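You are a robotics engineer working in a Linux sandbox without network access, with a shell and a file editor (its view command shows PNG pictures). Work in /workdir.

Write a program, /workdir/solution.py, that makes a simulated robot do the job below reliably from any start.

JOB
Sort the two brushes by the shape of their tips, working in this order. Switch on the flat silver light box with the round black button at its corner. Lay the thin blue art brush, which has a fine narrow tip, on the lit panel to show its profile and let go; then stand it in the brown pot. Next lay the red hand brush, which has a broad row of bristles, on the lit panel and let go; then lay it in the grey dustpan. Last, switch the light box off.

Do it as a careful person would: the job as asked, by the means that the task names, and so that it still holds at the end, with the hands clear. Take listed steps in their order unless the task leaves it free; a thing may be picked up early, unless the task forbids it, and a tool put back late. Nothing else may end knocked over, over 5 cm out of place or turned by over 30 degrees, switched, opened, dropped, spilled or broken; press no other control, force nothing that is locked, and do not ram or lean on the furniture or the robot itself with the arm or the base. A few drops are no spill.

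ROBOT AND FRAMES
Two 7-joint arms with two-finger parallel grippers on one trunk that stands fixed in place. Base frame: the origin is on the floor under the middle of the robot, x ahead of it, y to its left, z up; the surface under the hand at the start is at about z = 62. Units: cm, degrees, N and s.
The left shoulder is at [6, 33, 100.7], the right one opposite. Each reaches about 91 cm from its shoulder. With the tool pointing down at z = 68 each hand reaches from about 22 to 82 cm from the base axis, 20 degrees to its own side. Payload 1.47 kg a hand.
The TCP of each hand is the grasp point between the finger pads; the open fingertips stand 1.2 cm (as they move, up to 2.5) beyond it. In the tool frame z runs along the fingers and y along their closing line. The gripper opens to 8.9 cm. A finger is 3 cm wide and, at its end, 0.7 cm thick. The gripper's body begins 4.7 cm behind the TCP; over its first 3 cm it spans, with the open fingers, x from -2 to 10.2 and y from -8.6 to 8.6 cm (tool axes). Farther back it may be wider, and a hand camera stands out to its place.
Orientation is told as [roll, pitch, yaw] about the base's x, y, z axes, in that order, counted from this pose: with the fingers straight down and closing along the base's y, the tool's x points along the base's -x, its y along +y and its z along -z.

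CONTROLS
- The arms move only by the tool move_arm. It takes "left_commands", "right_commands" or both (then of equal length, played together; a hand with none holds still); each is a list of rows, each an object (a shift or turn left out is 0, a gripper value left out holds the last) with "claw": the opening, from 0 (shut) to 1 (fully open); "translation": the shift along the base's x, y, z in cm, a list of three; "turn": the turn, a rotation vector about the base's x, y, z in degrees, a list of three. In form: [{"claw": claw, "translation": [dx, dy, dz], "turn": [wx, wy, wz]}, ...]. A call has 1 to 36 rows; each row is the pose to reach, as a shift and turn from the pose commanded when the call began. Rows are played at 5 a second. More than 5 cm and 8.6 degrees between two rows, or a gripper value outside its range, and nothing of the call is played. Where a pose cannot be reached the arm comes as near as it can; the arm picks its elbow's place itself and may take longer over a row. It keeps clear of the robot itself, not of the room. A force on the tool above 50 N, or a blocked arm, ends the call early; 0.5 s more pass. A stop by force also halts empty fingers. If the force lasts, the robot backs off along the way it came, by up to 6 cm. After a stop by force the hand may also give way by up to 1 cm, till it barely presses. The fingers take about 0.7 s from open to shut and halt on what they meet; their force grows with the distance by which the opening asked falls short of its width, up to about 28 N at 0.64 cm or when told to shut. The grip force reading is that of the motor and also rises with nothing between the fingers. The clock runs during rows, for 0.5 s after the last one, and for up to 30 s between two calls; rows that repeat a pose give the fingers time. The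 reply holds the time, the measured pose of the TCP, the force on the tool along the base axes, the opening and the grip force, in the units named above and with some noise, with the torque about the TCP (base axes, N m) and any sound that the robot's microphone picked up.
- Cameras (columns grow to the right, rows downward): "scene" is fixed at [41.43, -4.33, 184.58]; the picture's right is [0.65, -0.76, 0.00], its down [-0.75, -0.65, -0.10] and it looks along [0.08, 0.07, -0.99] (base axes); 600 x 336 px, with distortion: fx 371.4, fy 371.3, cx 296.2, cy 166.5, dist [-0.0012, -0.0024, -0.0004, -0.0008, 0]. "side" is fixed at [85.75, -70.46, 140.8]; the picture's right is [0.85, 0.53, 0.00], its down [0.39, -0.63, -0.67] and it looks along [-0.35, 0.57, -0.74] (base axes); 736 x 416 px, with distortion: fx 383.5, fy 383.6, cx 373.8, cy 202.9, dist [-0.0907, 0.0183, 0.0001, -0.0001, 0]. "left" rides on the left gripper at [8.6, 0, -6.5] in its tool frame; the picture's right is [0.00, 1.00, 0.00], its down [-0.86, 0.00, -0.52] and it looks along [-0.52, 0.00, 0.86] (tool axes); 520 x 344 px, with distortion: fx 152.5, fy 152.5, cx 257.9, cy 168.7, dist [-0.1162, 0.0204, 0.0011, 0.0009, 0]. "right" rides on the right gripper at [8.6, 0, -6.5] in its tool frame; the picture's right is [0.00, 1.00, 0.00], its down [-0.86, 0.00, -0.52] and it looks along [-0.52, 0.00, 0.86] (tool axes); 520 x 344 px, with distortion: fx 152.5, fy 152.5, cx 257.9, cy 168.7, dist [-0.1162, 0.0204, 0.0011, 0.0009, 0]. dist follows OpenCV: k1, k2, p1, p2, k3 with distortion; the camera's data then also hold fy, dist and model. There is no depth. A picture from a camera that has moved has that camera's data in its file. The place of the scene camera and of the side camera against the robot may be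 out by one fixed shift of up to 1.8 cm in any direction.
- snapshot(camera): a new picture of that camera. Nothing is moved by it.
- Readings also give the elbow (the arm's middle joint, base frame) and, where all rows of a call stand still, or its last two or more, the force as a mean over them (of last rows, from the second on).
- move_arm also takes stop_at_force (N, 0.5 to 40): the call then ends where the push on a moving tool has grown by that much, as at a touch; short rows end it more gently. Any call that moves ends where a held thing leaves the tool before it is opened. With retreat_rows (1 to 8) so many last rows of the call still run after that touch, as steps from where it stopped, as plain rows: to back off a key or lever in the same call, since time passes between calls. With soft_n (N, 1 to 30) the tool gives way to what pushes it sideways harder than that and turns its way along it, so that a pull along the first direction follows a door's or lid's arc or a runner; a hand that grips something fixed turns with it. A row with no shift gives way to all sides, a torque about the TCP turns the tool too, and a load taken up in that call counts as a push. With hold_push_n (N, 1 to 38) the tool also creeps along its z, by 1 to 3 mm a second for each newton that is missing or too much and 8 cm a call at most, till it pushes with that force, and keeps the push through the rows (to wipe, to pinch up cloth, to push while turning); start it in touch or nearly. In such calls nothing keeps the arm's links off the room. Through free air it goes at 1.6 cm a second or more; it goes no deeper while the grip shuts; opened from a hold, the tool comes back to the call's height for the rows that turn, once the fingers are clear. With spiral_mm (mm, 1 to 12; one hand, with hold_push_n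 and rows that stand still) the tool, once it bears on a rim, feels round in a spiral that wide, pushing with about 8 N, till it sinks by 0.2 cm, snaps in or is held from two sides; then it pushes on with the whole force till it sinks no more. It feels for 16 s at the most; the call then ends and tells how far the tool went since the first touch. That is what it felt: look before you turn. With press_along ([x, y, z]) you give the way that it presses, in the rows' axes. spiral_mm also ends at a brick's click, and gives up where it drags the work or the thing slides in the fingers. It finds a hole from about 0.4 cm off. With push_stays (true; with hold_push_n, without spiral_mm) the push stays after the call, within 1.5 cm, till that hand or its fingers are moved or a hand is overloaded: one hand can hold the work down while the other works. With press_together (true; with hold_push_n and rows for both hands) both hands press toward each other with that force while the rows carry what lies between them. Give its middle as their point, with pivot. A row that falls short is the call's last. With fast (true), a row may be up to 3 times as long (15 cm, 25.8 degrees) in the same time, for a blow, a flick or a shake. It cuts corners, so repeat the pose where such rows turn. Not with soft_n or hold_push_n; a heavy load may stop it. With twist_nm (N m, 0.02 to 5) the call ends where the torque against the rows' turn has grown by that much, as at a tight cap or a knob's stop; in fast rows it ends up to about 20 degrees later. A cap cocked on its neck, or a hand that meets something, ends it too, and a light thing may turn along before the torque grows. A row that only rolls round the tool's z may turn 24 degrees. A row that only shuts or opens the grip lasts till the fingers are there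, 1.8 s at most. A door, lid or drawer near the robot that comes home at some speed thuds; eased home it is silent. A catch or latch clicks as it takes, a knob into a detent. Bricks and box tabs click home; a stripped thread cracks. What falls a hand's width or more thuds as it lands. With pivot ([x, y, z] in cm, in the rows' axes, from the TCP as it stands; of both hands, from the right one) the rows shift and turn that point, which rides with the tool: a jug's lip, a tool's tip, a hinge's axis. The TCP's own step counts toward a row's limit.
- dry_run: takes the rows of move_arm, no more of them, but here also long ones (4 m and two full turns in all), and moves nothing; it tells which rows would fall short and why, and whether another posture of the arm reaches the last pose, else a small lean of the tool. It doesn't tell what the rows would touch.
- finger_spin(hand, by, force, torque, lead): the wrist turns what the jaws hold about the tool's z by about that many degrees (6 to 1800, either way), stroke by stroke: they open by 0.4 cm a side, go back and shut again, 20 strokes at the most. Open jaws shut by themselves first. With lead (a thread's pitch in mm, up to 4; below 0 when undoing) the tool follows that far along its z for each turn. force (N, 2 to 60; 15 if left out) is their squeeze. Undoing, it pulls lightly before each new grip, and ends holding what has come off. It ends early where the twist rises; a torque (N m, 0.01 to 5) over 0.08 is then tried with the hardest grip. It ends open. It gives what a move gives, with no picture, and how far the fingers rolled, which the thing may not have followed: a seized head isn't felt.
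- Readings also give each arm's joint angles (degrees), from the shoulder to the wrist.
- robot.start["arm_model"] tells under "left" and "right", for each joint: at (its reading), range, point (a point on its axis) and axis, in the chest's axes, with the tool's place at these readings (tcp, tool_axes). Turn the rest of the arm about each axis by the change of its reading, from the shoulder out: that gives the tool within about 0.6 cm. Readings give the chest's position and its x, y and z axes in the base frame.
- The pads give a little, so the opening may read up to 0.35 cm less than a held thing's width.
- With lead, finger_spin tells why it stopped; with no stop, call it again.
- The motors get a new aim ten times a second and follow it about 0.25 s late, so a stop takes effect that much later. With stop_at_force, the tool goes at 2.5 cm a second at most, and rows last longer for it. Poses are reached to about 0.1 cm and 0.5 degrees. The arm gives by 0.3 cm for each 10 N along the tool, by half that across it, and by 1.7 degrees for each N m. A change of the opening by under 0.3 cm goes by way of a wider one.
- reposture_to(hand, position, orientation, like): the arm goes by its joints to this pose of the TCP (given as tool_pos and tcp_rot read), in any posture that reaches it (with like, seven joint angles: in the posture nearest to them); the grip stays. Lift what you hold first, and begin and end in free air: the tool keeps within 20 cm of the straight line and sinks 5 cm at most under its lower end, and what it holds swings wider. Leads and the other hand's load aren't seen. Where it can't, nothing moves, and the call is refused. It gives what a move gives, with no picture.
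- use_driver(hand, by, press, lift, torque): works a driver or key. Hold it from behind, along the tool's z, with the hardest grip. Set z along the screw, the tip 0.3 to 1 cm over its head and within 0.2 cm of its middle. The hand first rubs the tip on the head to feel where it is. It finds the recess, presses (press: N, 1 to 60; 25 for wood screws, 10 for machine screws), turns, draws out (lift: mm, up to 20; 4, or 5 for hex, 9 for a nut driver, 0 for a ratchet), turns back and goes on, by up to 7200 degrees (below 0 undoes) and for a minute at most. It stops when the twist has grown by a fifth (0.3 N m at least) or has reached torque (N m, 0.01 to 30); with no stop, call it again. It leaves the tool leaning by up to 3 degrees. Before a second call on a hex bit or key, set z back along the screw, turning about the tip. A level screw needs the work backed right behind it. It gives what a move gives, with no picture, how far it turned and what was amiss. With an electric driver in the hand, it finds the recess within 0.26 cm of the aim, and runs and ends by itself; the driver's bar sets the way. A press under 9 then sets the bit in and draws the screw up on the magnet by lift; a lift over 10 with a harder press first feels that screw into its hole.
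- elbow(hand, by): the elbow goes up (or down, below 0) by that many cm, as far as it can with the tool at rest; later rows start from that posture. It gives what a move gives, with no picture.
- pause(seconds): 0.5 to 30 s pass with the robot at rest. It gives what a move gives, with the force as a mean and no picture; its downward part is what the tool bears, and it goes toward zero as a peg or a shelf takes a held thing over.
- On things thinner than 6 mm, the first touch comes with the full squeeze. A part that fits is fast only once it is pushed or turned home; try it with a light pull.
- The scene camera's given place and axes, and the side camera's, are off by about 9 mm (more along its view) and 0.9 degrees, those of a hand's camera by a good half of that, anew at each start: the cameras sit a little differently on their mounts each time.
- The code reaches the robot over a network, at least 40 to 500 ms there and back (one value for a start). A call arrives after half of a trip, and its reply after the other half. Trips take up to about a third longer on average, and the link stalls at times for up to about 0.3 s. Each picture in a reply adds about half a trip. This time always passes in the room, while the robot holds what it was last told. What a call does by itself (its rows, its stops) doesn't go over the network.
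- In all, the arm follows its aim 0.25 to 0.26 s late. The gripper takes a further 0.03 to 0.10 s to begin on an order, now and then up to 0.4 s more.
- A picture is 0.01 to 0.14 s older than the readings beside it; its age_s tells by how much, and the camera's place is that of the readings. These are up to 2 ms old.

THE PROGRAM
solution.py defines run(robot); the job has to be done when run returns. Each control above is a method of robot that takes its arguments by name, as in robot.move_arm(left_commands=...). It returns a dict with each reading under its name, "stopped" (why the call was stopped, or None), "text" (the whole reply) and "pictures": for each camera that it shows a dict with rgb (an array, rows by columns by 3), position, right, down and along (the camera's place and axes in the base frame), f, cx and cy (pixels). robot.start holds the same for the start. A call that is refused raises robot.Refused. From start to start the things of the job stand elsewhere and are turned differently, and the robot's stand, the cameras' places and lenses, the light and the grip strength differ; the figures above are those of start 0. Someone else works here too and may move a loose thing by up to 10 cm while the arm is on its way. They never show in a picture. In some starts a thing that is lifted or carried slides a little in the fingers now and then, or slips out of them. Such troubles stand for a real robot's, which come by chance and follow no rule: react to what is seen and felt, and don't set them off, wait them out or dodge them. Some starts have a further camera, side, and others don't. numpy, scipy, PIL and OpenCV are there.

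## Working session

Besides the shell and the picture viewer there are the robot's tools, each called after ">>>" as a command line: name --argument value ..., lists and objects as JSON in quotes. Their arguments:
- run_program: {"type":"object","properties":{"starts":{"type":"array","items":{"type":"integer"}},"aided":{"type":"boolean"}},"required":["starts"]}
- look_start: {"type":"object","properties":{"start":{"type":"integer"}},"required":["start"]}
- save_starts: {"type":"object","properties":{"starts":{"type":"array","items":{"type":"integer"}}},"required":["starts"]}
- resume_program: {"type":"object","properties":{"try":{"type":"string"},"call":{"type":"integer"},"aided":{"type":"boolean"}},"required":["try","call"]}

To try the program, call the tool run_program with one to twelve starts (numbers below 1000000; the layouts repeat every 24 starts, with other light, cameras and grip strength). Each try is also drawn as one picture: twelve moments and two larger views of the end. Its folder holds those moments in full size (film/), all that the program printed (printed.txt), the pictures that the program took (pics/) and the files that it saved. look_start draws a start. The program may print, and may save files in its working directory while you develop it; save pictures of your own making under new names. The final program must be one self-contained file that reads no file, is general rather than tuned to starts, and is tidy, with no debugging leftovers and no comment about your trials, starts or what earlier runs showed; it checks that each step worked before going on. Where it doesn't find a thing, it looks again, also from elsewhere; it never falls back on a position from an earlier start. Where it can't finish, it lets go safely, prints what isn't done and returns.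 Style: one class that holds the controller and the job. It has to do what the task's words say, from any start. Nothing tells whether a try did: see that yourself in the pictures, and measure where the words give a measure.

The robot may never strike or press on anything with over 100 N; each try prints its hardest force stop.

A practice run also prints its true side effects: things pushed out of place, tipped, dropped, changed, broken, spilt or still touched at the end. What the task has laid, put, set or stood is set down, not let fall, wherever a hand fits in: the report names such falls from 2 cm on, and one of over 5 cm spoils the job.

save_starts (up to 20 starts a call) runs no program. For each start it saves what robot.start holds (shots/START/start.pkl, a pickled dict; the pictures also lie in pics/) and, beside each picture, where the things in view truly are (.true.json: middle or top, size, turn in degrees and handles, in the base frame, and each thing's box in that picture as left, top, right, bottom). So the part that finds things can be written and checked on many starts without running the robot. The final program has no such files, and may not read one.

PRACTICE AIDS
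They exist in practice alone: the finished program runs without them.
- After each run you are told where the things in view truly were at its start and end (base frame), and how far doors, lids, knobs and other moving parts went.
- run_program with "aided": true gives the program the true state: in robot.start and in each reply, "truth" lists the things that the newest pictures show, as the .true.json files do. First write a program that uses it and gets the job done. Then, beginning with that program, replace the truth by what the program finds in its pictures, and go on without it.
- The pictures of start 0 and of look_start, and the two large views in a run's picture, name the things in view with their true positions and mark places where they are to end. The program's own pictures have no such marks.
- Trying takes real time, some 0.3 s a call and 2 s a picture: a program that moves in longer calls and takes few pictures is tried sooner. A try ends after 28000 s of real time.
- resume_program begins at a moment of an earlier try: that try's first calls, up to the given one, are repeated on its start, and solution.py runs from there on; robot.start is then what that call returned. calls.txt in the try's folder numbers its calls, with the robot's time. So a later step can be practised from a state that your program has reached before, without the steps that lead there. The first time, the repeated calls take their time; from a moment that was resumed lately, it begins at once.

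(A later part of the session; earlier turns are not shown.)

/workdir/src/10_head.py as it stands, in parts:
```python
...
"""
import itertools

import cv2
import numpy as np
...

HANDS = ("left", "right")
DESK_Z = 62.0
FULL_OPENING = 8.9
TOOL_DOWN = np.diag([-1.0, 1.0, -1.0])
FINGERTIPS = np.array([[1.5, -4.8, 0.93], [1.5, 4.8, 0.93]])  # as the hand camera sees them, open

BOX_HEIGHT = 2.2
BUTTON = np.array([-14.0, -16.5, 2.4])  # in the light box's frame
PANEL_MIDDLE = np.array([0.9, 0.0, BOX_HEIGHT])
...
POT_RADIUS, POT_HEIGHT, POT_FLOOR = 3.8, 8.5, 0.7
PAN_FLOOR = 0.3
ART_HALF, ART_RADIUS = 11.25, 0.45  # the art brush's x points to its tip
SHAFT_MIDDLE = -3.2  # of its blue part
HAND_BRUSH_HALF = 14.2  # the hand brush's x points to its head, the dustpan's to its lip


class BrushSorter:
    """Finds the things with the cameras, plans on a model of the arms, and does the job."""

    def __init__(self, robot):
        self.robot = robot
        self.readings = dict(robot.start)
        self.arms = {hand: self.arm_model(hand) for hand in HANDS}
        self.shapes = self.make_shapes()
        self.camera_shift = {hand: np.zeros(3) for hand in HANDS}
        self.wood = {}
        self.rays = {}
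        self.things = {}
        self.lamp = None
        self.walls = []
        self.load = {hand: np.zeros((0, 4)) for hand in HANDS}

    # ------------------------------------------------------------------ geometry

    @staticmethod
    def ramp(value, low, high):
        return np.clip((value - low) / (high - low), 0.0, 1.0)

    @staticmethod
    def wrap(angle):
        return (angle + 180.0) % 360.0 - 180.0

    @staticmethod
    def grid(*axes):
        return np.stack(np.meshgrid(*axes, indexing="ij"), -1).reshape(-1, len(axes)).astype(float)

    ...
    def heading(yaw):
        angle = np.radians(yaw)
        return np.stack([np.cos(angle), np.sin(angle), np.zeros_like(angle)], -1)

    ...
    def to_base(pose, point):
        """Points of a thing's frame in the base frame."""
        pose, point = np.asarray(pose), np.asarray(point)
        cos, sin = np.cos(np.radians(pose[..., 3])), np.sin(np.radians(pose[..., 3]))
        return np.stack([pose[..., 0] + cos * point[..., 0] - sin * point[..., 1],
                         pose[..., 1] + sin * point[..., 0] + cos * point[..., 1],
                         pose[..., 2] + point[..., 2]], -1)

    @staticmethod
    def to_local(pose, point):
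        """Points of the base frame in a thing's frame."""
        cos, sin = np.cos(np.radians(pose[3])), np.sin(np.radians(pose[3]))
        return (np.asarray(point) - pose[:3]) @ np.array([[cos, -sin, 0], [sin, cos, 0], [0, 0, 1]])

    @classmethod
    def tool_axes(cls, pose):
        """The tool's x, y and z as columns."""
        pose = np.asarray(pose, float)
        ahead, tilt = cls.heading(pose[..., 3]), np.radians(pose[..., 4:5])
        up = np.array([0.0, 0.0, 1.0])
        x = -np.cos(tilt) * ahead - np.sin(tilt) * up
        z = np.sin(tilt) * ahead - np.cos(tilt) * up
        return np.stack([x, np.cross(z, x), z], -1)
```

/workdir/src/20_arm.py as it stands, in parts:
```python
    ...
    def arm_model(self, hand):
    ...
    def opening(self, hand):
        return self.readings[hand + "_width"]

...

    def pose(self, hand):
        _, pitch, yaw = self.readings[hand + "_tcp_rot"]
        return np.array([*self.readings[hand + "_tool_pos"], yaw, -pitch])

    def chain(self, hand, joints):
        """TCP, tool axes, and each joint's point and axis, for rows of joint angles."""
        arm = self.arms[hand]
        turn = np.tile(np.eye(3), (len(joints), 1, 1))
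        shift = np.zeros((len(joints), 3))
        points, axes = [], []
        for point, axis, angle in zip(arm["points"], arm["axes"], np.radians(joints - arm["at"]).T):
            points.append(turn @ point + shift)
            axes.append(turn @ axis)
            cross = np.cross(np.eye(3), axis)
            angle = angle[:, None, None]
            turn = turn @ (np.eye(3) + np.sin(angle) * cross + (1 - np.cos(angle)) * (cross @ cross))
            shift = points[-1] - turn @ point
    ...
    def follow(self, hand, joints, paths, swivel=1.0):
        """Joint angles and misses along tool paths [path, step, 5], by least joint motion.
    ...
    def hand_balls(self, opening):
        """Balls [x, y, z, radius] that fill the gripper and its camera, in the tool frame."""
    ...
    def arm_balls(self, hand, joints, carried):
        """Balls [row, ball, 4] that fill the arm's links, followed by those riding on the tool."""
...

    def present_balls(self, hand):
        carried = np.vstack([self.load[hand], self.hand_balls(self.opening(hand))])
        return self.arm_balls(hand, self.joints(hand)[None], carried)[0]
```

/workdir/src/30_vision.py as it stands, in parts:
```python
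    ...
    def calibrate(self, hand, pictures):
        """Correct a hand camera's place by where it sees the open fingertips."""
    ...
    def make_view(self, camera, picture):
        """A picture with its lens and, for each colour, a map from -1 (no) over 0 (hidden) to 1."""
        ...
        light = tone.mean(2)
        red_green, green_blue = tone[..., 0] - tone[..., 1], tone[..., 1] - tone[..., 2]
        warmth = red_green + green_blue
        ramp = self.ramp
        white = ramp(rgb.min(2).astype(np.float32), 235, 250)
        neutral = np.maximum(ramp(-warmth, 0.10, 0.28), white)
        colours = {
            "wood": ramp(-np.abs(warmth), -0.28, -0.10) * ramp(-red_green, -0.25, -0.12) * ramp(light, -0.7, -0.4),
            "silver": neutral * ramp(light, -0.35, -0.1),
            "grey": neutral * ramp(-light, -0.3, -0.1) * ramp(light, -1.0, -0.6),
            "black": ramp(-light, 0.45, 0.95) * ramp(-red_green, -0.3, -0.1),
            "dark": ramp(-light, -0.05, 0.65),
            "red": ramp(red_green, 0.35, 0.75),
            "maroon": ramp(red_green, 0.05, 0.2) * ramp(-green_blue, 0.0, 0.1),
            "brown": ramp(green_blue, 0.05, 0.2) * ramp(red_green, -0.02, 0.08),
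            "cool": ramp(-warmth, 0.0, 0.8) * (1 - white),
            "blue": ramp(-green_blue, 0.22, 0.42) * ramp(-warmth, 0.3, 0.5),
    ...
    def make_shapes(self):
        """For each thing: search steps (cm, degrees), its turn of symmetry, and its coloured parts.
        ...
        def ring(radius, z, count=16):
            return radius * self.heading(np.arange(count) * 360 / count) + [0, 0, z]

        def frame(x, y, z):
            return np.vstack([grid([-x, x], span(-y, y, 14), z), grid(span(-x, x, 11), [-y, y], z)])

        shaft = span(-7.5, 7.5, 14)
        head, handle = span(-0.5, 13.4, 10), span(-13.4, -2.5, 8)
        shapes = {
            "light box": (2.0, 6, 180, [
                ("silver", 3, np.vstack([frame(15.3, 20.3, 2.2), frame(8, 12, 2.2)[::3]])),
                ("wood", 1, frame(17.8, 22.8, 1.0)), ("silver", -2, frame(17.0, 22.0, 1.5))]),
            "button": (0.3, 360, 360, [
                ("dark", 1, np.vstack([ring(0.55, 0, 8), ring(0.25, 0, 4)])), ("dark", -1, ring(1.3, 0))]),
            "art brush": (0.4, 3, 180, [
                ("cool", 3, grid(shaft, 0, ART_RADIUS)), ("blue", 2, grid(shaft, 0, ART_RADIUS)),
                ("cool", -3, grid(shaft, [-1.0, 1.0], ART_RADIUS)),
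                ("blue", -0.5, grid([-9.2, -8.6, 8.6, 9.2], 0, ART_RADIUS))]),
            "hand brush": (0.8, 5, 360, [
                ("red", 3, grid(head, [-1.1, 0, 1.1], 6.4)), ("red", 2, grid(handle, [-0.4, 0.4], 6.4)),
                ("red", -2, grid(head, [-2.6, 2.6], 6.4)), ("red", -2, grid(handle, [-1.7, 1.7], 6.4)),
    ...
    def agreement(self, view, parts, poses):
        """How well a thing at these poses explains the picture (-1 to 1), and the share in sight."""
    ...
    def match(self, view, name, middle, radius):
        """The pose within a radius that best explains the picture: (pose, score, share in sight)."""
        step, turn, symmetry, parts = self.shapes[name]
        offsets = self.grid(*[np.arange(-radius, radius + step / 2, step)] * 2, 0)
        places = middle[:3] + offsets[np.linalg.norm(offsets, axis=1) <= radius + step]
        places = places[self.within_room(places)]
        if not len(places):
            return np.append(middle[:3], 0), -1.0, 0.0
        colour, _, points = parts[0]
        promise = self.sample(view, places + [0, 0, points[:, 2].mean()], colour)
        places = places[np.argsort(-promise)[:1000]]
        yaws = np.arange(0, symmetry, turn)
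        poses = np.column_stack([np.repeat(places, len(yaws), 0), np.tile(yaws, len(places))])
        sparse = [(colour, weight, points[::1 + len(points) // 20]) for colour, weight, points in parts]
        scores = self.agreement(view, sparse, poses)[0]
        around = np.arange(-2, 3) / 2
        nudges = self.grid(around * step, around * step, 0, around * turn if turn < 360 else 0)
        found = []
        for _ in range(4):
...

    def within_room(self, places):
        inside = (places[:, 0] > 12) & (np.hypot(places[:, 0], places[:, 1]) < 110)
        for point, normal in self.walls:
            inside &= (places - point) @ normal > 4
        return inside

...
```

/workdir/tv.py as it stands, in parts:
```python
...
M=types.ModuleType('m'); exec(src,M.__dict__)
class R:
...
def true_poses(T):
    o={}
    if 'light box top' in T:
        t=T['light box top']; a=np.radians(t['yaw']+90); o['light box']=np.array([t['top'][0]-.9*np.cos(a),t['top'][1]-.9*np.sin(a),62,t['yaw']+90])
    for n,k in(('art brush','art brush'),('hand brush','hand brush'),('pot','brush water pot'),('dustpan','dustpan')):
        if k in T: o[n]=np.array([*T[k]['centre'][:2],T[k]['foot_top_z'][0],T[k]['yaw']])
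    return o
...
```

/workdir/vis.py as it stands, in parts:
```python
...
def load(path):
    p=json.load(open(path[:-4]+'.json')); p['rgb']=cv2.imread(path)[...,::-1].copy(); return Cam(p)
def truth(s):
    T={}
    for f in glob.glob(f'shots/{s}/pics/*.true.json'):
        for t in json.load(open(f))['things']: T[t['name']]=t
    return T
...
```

View /workdir/v/a.jpg

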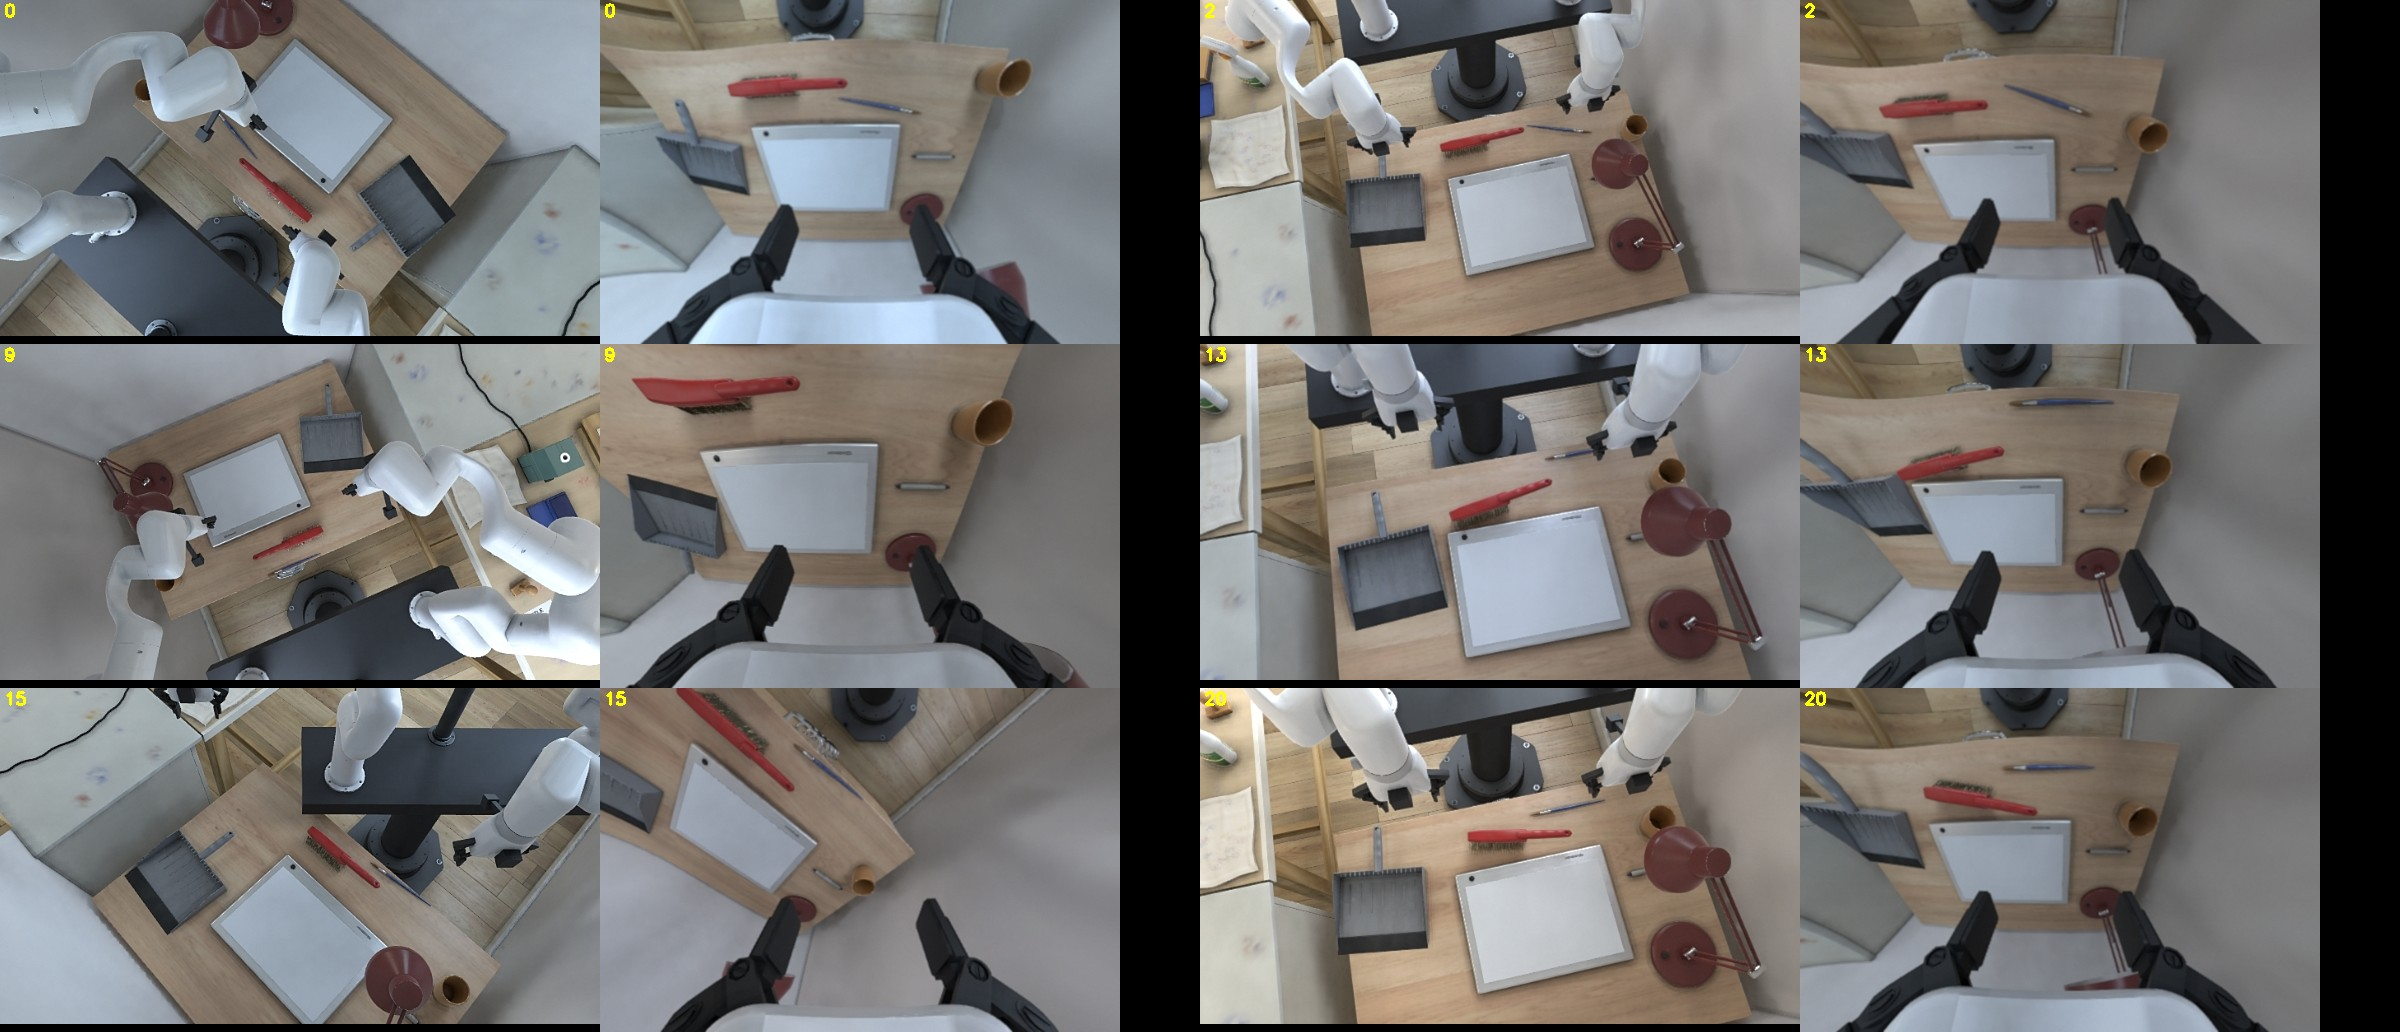

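```bash
cd /workdir; cat > t1.py <<'E'
import pickle,time,numpy as np
from tv import M,R
np.set_printoptions(precision=1,suppress=True,linewidth=200)
st=pickle.load(open('shots/0/start.pkl','rb')); B=M.BrushSorter(R(st))
print(B.arms['left']['range'].T, B.arms['right']['range'].T)
J={h:np.array([pickle.load(open(f'shots/{s}/start.pkl','rb'))[h+'_joint angles'] for s in range(64)]) for h in M.HANDS}
for h in J: print(h,J[h].min(0),np.median(J[h],0),J[h].max(0))
for h,side in(('left',1),('right',-1)):
    sh=B.arms[h]['points'][1]; print(sh)
    P=np.array([[33,33*side,102,25*side,0],[33,33*side,102,25*side,35],[45,10*side,65,90*side,0],[68,5*side,67,90*side,0],[68,5*side,67,150*side,-35],[40,52*side,76,90*side,43],[40,45*side,87,90*side,43],[36,25*side,65,270*side,0]],float)
    az=np.degrees(np.arctan2(P[:,1]-sh[1],P[:,0]-sh[0]))
    seed=np.tile([0,10,0,100,0,60,0.],(len(P),1)); seed[:,0]=-side*az; seed[:,6]=side*(P[:,3]-az)-180
    q,m=B.follow(h,seed,np.repeat(P[:,None],5,1),0)
    for k in range(len(P)): print(P[k],q[k,-1],m[k],B.chain(h,q[k:k+1,-1])[2][0,3])
t=time.time(); B.follow(h,np.tile(seed,(1000,1)),np.repeat(np.tile(P,(1000,1))[:,None],4,1),0); print(time.time()-t)
E
python3 t1.py
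```

```text
[[-175. -116. -175.   -3. -175.  -95. -175.]
 [ 175.  118.  175.  181.  175.  178.  175.]] [[-175. -116. -175.   -3. -175.  -95. -175.]
 [ 175.  118.  175.  181.  175.  178.  175.]]
left [ -35.6  -41.2 -102.7   85.8  -44.5   55.9 -164.5] [  46.8  -17.9  -22.5  120.3  -11.1   67.6 -150.6] [ 122.7   35.1   50.7  129.1    0.3   79.9 -129. ]
right [ -87.5  -45.7  -90.    89.   -54.9   54.9 -161.9] [  54.8  -18.1  -25.1  117.6  -20.9   71.7 -145.5] [112.7  54.9  98.5 150.4  26.5  92.7 152.3]
[  6.   33.  100.7]
[ 33.  33. 102.  25.   0.] [  -0.1  -42.     0.   143.7    0.    78.4 -155. ] [17.6  0.3  0.   0.   0. ] [ -9.7  33.  126. ]
[ 33.  33. 102.  25.  35.] [  16.6  -72.5    0.   167.3  -26.    60.3 -130.3] [24.3  6.   0.   0.   0. ] [-19.2  40.5 114.5]
[45. 10. 65. 90.  0.] [ 30.5  36.9   0.  129.    0.   14.1 -59.5] [23.5  0.9  0.   0.   0. ] [ 24.8  21.9 121. ]
[68.  5. 67. 90.  0.] [ 24.3  66.9   0.   62.4  -0.   50.7 -65.7] [13.9  0.4  0.   0.   0. ] [ 32.4  21.  107.4]
[ 68.   5.  67. 150. -35.] [ 18.7  58.8   0.   97.5 -31.2 -12.5  21.3] [28.   7.2  1.   0.   0. ] [ 32.3  24.1 111.4]
[40. 52. 76. 90. 43.] [-13.1  13.4   0.  146.4 -80.8  42.3 -30. ] [26.9 12.   1.   0.   0. ] [ 17.6  35.7 128. ]
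[40. 45. 87. 90. 43.] [  2.3  -8.3   0.  149.9 -55.   56.2 -48.4] [22.4  5.1  0.   0.   0. ] [  7.   32.9 130.5]
[ 36.  25.  65. 270.   0.] [ 14.9  27.2   0.  156.8  -0.   -4.  104.9] [32.8  4.9  0.   0.   0. ] [ 23.5  28.3 124.4]
[  6.  -33.  100.7]
[ 33. -33. 102. -25.   0.] [   0.   -42.     0.   143.7   -0.    78.4 -155. ] [17.6  0.3  0.   0.   0. ] [ -9.7 -33.  126. ]
[ 33. -33. 102. -25.  35.] [  16.8  -72.4    0.   167.3  -26.1   60.3 -130.2] [24.3  6.   0.   0.   0. ] [-19.2 -40.6 114.6]
[ 45. -10.  65. -90.   0.] [ 30.6  36.9   0.  128.9   0.   14.2 -59.5] [23.5  0.9  0.   0.   0. ] [ 24.8 -21.9 121. ]
[ 68.  -5.  67. -90.   0.] [ 24.3  66.9   0.   62.3  -0.   50.7 -65.7] [13.9  0.4  0.   0.   0. ] [ 32.4 -21.1 107.4]
[  68.   -5.   67. -150.  -35.] [ 18.7  58.8   0.   97.4 -31.3 -12.5  21.4] [28.   7.2  1.   0.   0. ] [ 32.3 -24.1 111.4]
[ 40. -52.  76. -90.  43.] [-13.   13.4   0.  146.4 -80.7  42.3 -30. ] [26.9 12.   1.   0.   0. ] [ 17.6 -35.7 128. ]
[ 40. -45.  87. -90.  43.] [  2.4  -8.3   0.  149.8 -55.   56.3 -48.4] [22.4  5.1  0.   0.   0. ] [  7.  -33.  130.5]
[  36.  -25.   65. -270.    0.] [ 15.   27.2   0.  156.7  -0.   -3.9 105. ] [32.8  4.9  0.   0.   0. ] [ 23.4 -28.3 124.4]
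0.18084239959716797
```

```bash
cd /workdir; python3 - <<'E'
import re
p='src/10_head.py'; s=open(p).read()
s=s.replace("import itertools\n\n","")
s=s.replace('''HANDS = ("left", "right")
DESK_Z = 62.0
''','''HANDS = ("left", "right")
SIDE = {"left": 1, "right": -1}
DESK_Z = 62.0
DESK_HALF = np.array([34.75, 48.5])
''')
s=s.replace('''BUTTON = np.array''','''BOX_HALF = np.array([16.0, 21.0])
BUTTON = np.array''')
s=s.replace('''HAND_BRUSH_HALF = 14.2  # the hand brush's x points to its head, the dustpan's to its lip
''','''PAN_MIDDLE = np.array([3.7, 0.0, PAN_FLOOR])  # the dustpan's x points to its lip
LEAN = 12.0  # of the art brush as it is let go in the pot

# What to keep clear of: the margin wanted, and blocks (middle, half sizes, rounding) in the thing's frame.
SOLIDS = {
    "robot": (4.0, [(0, 0, 37, 15, 46, 37, 0)]),
    "desk": (6.0, [(0, 97, 50, 200, 40, 150, 0), (77, 0, 50, 40, 200, 150, 0),  # the walls of its corner
                   (0, -101, 0, 200, 40, 18, 0), (-90, -101, 0, 50, 40, 45, 0)]),  # the bench beside it
    "light box": (1.5, [(0, 0, 1.1, 16, 21, 1.1, 0)]),
    "pot": (2.0, [(0, 0, 4.25, 0, 0, 4.25, POT_RADIUS)]),
    "dustpan": (2.0, [(-3.9, 0, 2.9, 0.8, 12.2, 2.9, 0), (-10.6, 0, 5.5, 6.6, 1.3, 1, 0)]
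                + [(x, y, top / 2, 2.2, 0.4, top / 2, 0) for y in (-11.8, 11.8)
                   for x, top in ((-2, 5.5), (2.4, 5.2), (6.8, 3.4), (11.2, 1.6))]),
    "art brush": (1.0, [(0, 0, ART_RADIUS, ART_HALF, ART_RADIUS, ART_RADIUS, 0)]),
    "standing brush": (3.0, [(0, 0, 12, 0, 0, 12, 11)]),
    "hand brush": (2.0, [(6.3, 0, 3.9, 7.9, 1.8, 3.9, 0), (-7.8, 0, 6.5, 6.4, 1.2, 1.2, 0)]),  # x to its head
}
FORMS = {"art brush": ("art brush", "standing brush"), "hand brush": ("hand brush",)}
''')
s=s[:s.index("    def __init__")]+'''    def __init__(self, robot):
        self.robot = robot
        self.readings = dict(robot.start)
        self.arms = {hand: self.arm_model(hand) for hand in HANDS}
        self.shapes = self.make_shapes()
        self.solids = dict(SOLIDS)
        self.camera_shift = {hand: np.zeros(3) for hand in HANDS}
        self.wood = {}
        self.rays = {}
        self.things = {"robot": np.zeros(4)}  # poses
        self.doubt = {}  # how far each pose may be out
        self.form = {}  # how a brush lies, as a key of the shapes and solids
        self.holder = None
        self.held = None
        self.grasp = None  # the tool's pose in the held thing's frame

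'''+s[s.index("    # ------------------------------------------------------------------ geometry"):]
s=s.replace('''    @classmethod
    def tool_axes''','''    @classmethod
    def compose(cls, pose, inner):
        """A thing's or tool's pose, given in another thing's frame, in the base frame."""
        pose, inner = np.asarray(pose, float), np.asarray(inner, float)
        place = cls.to_base(pose, inner)
        rest = np.broadcast_to(inner[..., 3:], place.shape[:-1] + inner[..., 3:].shape[-1:]).copy()
        rest[..., 0] += pose[..., 3]
        return np.concatenate([place, rest], -1)

    @classmethod
    def backed_off(cls, pose, distance):
        """Tool poses drawn back along the fingers."""
        pose = np.array(pose, float)
        pose[..., :3] -= distance * cls.tool_axes(pose)[..., 2]
        return pose

    @classmethod
    def tool_axes''')
open(p,'w').write(s)

p='src/20_arm.py'; s=open(p).read()
s=s.replace('''    def pose(self, hand):
        _, pitch, yaw = self.readings[hand + "_tcp_rot"]
        return np.array([*self.readings[hand + "_tool_pos"], yaw, -pitch])
''','''    def pose(self, hand):
        _, pitch, yaw = self.readings[hand + "_tcp_rot"]
        pose = np.array([*self.readings[hand + "_tool_pos"], yaw, -pitch])
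        return self.wound(hand, pose, self.joints(hand)[6])

    def azimuth(self, hand, pose):
        offset = pose[..., :2] - self.arms[hand]["points"][1, :2]
        return np.degrees(np.arctan2(offset[..., 1], offset[..., 0]))

    def wound(self, hand, pose, wrist=0.0):
        """Poses with yaw counted as the last joint winds, so that a steady turn keeps off its stops."""
        pose = np.array(pose, float)
        middle = self.azimuth(hand, pose) + SIDE[hand] * (wrist + 180)
        pose[..., 3] = middle + self.wrap(pose[..., 3] - middle)
        return pose
''')
s=s.replace('''    @staticmethod
    def finger_reach''','''    def posture(self, hand, poses):
        """Joint angles and misses for rows of tool poses, with the elbow straight above the arm."""
        azimuth = self.azimuth(hand, poses)
        joints = np.tile([0.0, 25, 0, 105, 0, 50, 0], (len(poses), 1))
        joints[:, 0] = -SIDE[hand] * azimuth
        joints[:, 6] = self.wrap(SIDE[hand] * (poses[:, 3] - azimuth) - 180)
        trail, misses = self.follow(hand, joints, np.repeat(poses[:, None], 4, 1), swivel=0.0)
        return trail[:, -1], misses[:, -1]

    @staticmethod
    def finger_reach''')
s=s[:s.index("    def present_balls")]+'''    def thing_balls(self, name):
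        """Balls that fill a brush, in its own frame."""
        balls = []
        for block in self.solids[self.form.get(name, name)][1]:
            middle, half = np.array(block[:3]), np.array(block[3:6])
            radius = half.min()
            spans = [np.linspace(-h, h, 1 + int(np.ceil(h))) for h in half - radius]
            balls.append(self.grid(*spans, radius) + [*middle, 0])
        return np.vstack(balls)

    def carried_balls(self, hand):
        """What the hand holds and the gripper itself, in the tool frame."""
        balls = self.hand_balls(self.opening(hand))
        if hand != self.holder:
            return balls
        load = self.thing_balls(self.held)
        load[:, :3] = (load[:, :3] - self.grasp[:3]) @ self.tool_axes(self.grasp)
        return np.vstack([load, balls])

    def present_balls(self, hand):
        return self.arm_balls(hand, self.joints(hand)[None], self.carried_balls(hand))[0]

'''
open(p,'w').write(s)

p='src/30_vision.py'; s=open(p).read()
s=s.replace('''        shapes = {
            "light box"''','''        shapes = {
            "desk": (3.0, 4, 180, [
                ("wood", 1, frame(*DESK_HALF - 5, 0)), ("wood", 2, frame(*DESK_HALF - 1.2, 0)),
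                ("wood", -2, frame(*DESK_HALF + 1.2, 0)), ("wood", -1, frame(*DESK_HALF + 5, 0))]),
            "light box"''')
open(p,'w').write(s)
E
cat > t2.py <<'E'
import pickle,time,numpy as np,sys
from tv import M,R,true_poses,truth
np.set_printoptions(precision=1,suppress=True,linewidth=200)
for s in range(0,32):
    st=pickle.load(open(f'shots/{s}/start.pkl','rb')); B=M.BrushSorter(R(st)); P=true_poses({**truth(s%24),**truth(s)}); B.walls=[]
    for h in('left','right'): B.calibrate(h,[st['pictures'][h]])
    out=[]
    for c in('scene','left','right'):
        v=B.make_view(c,st['pictures'][c]); v['maps']['wood']=v['maps']['wood']
        step,turn,sym,parts=B.shapes['desk']
        p,sc,sh=B.match(v,'desk',np.array([60,0,62.]),60)
        out.append('%s %5.0f %.2f %.2f'%(B.to_local(P['light box'],p[:3])[:2],(p[3]-P['light box'][3]+90)%180-90,sc,sh))
    print(s,' | '.join(out))
E
sed -i 's/places = places\[np.argsort(-promise)\[:1000\]\]/places = places[np.argsort(-promise)[:1000 if name != "desk" else None]]/' src/30_vision.py; python3 t2.py
```

```text
0 [-10.4 -18.5]   -89 0.32 0.81 | [ 0.5 -2.1]     2 0.33 0.83 | [-0.4 -2.9]     2 0.36 0.80
1 [-52.2 -18.9]    -1 0.35 0.66 | [ 2.3 -4.7]     0 0.37 0.81 | [ 2.  -1.1]    -1 0.44 0.90
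2 [-2.9 17.9]    -3 0.30 0.89 | [ 1.  -1.7]     0 0.34 0.76 | [-0.3 -5.3]     2 0.38 0.83
3 [-11.3 -56.3]    89 0.22 0.45 | [ 0.3 -4.3]    -1 0.31 0.81 | [-0.6 -1. ]     1 0.43 0.90
4 [-10.7 -20.2]   -90 0.37 0.80 | [ 1.4 -1.7]    -1 0.35 0.83 | [ 14.8 -27.9]    -8 0.21 0.79
5 [ -9.9 -57.7]   -88 0.35 0.70 | [-50.3  -3.3]     3 0.25 0.48 | [-0.6 -4.4]     0 0.45 0.74
6 [-51.5 -11.8]    -4 0.26 0.71 | [ 1.6 -4.5]    -1 0.33 0.88 | [ 0.2 -0.6]    -0 0.31 0.78
7 [ -3.2 -10.7]    -2 0.27 0.82 | [-18.2  -4.1]   -52 0.23 0.75 | [ 0.9 -3.1]     2 0.42 0.88
8 [-10.9 -22.9]    89 0.33 0.86 | [-13.5   8.1]    89 0.34 0.66 | [ 0.4 -4.2]     1 0.35 0.89
9 [-8.1 -6. ]    90 0.48 0.88 | [ 1.5 -2.2]     0 0.37 0.60 | [ 2.1 -4.5]    -1 0.45 0.88
10 [-11.4 -18.8]    90 0.39 0.79 | [ 0.  -4.3]     1 0.38 0.88 | [ 3.8 -0.9]    -1 0.33 0.87
11 [-12.6 -56.3]    89 0.31 0.48 | [ 0.9 -2.7]    -2 0.34 0.88 | [ 2.1 -3.1]     1 0.40 0.88
12 [-2.4 -5.8]     0 0.22 0.64 | [ 2.  -5.9]    -1 0.30 0.81 | [ -8.7 -17.6]    89 0.36 0.81
13 [-51.1 -20.9]    -2 0.29 0.61 | [ 2.2 -5.8]     1 0.34 0.80 | [ -4.2 -56.1]   -89 0.26 0.79
14 [ 2.1 -7.7]    -1 0.29 0.58 | [ 1.9 -5.2]     1 0.36 0.79 | [-0.1 -1.9]    -0 0.36 0.71
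15 [ 1.7 -7.5]    -1 0.29 0.73 | [ 0.9 -1.8]    -1 0.34 0.58 | [-0.2 -6. ]     0 0.53 0.87
16 [-10.6 -53.5]    82 0.22 0.64 | [ -0.9 -21. ]    -2 0.23 0.69 | [ 2.9 -2.5]     1 0.31 0.80
17 [-10.3  -8.8]   -90 0.43 0.83 | [-8.2 -3.3]   -13 0.22 0.85 | [-0.6 -1.7]     0 0.38 0.78
18 [-48.  -28.3]     4 0.23 0.59 | [-49.6  -7.1]     4 0.23 0.52 | [ 0.  -0.6]     4 0.32 0.85
19 [ 0.7 -2.9]    -0 0.44 0.82 | [ 1.5 -1.6]     0 0.36 0.76 | [ 0.4 -0.2]    -1 0.37 0.67
20 [-52.3 -20.2]     2 0.27 0.59 | [2.  3.2]    -0 0.31 0.82 | [-0.  -1.6]     1 0.44 0.88
21 [-1.3 20.2]     4 0.25 0.53 | [ 1.2 -1.5]     1 0.37 0.68 | [2.1 1.4]    -1 0.35 0.58
22 [ 4.  -2.2]    -1 0.45 0.97 | [ 0.2 -2.2]     0 0.27 0.80 | [-1.3 -4.5]     1 0.34 0.79
23 [-50.1 -26.4]     1 0.28 0.62 | [ 2.6 -4.8]     1 0.32 0.83 | [ 0.1 -2.6]     3 0.41 0.83
24 [ 2.6 -4.3]    -1 0.35 0.83 | [-1.6 -3.4]    -6 0.25 0.87 | [ 0.3 -2.9]     2 0.43 0.86
25 [-10.1 -54.8]    90 0.26 0.48 | [ 0.1 -2.2]     0 0.36 0.63 | [-0.3 -4.1]    -1 0.46 0.70
26 [ 2.5 -5. ]    -0 0.46 0.86 | [-0.2 -2.3]    -2 0.30 0.80 | [ 0.8 -2.6]     2 0.39 0.84
27 [0.1 0.5]     1 0.36 0.76 | [-0.8 -4.7]    -1 0.34 0.80 | [ 2.1 -5.7]    -1 0.35 0.88
28 [-15.5 -57. ]    88 0.27 0.60 | [-0.5 -3. ]    -3 0.31 0.80 | [ 1.2 -2.6]     0 0.40 0.83
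29 [  3.5 -14.6]    -0 0.36 0.95 | [ 5.8 -0.4]    14 0.26 0.84 | [-0.1 -2.3]     1 0.36 0.91
30 [-22.9   1.4]    75 0.29 0.74 | [-0.6 -3.2]    -3 0.33 0.77 | [-0.5 -3. ]     2 0.38 0.90
31 [-12.2  -8.1]   -90 0.48 0.82 | [ 0.3 -1.9]    -2 0.39 0.88 | [-0.4 -1.5]     1 0.40 0.77
```

```bash
cd /workdir; python3 - <<'E'
p='src/30_vision.py'; s=open(p).read()
s=s.replace('[:1000 if name != "desk" else None]','[:1000]')
s=s.replace('''            "desk": (3.0, 4, 180, [
                ("wood", 1, frame(*DESK_HALF - 5, 0)), ("wood", 2, frame(*DESK_HALF - 1.2, 0)),
                ("wood", -2, frame(*DESK_HALF + 1.2, 0)), ("wood", -1, frame(*DESK_HALF + 5, 0))]),
''','')
s=s.replace('''            "silver": neutral''','''            "warm": ramp(warmth, -0.25, 0.0),
            "silver": neutral''')
s=s.replace('''    def within_room(''','''    def fit_desk(self, views):
        """The desk's pose, square to the light box, from its back and side edges."""
        def edges(x, y):
            return np.vstack([self.grid(np.linspace(-30, 30, 16), [-y, y], 0),
                              self.grid(x, np.linspace(-44, 44, 23), 0)])

        parts = [("warm", -np.sign(offset), edges(*DESK_HALF + offset)) for offset in (-3, -1, 1, 3)]
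        box = self.things["light box"]
        box = box + [0, 0, 0, 180 * (self.heading(box[3]) @ box[:3] < 0)]
        poses = self.compose(box, self.grid(np.arange(-18, 19), np.arange(-27, 28), 0, 0))
        return poses[sum(self.agreement(view, parts, poses)[0] for view in views).argmax()]

    def within_room(''')
open(p,'w').write(s)
E
cat > t2.py <<'E'
import pickle,time,numpy as np,sys
from tv import M,R,true_poses,truth
np.set_printoptions(precision=1,suppress=True,linewidth=200)
out=[]
for s in range(0,64):
    st=pickle.load(open(f'shots/{s}/start.pkl','rb')); B=M.BrushSorter(R(st)); P=true_poses({**truth(s%24),**truth(s)}); B.walls=[]
    for h in('left','right'): B.calibrate(h,[st['pictures'][h]])
    V=[B.make_view(c,st['pictures'][c]) for c in('scene','left','right')]
    B.things['light box']=P['light box']
    p=B.fit_desk(V); out.append(str(B.to_local(P['light box'],p[:3])[:2]))
print(' '.join(out))
E
python3 t2.py
```

```text
[ 3. -4.] [ 2. -2.] [ 0. -2.] [ 0. -2.] [ 3. -5.] [ 0. -3.] [ 1. -2.] [ 1. -3.] [ 1. -5.] [ 3. -2.] [ 1. -5.] [ 1. -4.] [ 2. -2.] [ 2. -5.] [ 1. -4.] [-0. -5.] [ 2. -5.] [ 1. -4.] [ 1. -2.] [ 1. -4.] [ 1. -2.] [ 1. -2.] [ 1. -3.] [ 1. -3.] [ 2. -3.] [ 0. -4.] [ 2. -3.] [ 0. -3.] [ 1. -4.] [ 1. -2.] [ 0. -2.] [ 1. -2.] [ 1. -2.] [ 1. -4.] [ 2. -4.] [ 1. -1.] [ 1. -2.] [ 2. -5.] [ 1. -4.] [ 1. -4.] [ 2. -4.] [ 2. -3.] [ 0. -2.] [ 2. -3.] [ 2. -2.] [ 1. -3.] [ 0. -3.] [ 2. -2.] [ 1. -4.] [ 1. -3.] [ 2. -3.] [ 2. -2.] [ 1. -2.] [ 1. -2.] [ 2. -2.] [ 1. -4.] [ 1. -4.] [ 2. -4.] [ 1. -4.] [ 1. -2.] [ 0. -2.] [ 1. -5.] [ 1. -2.] [ 2. -2.]
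```

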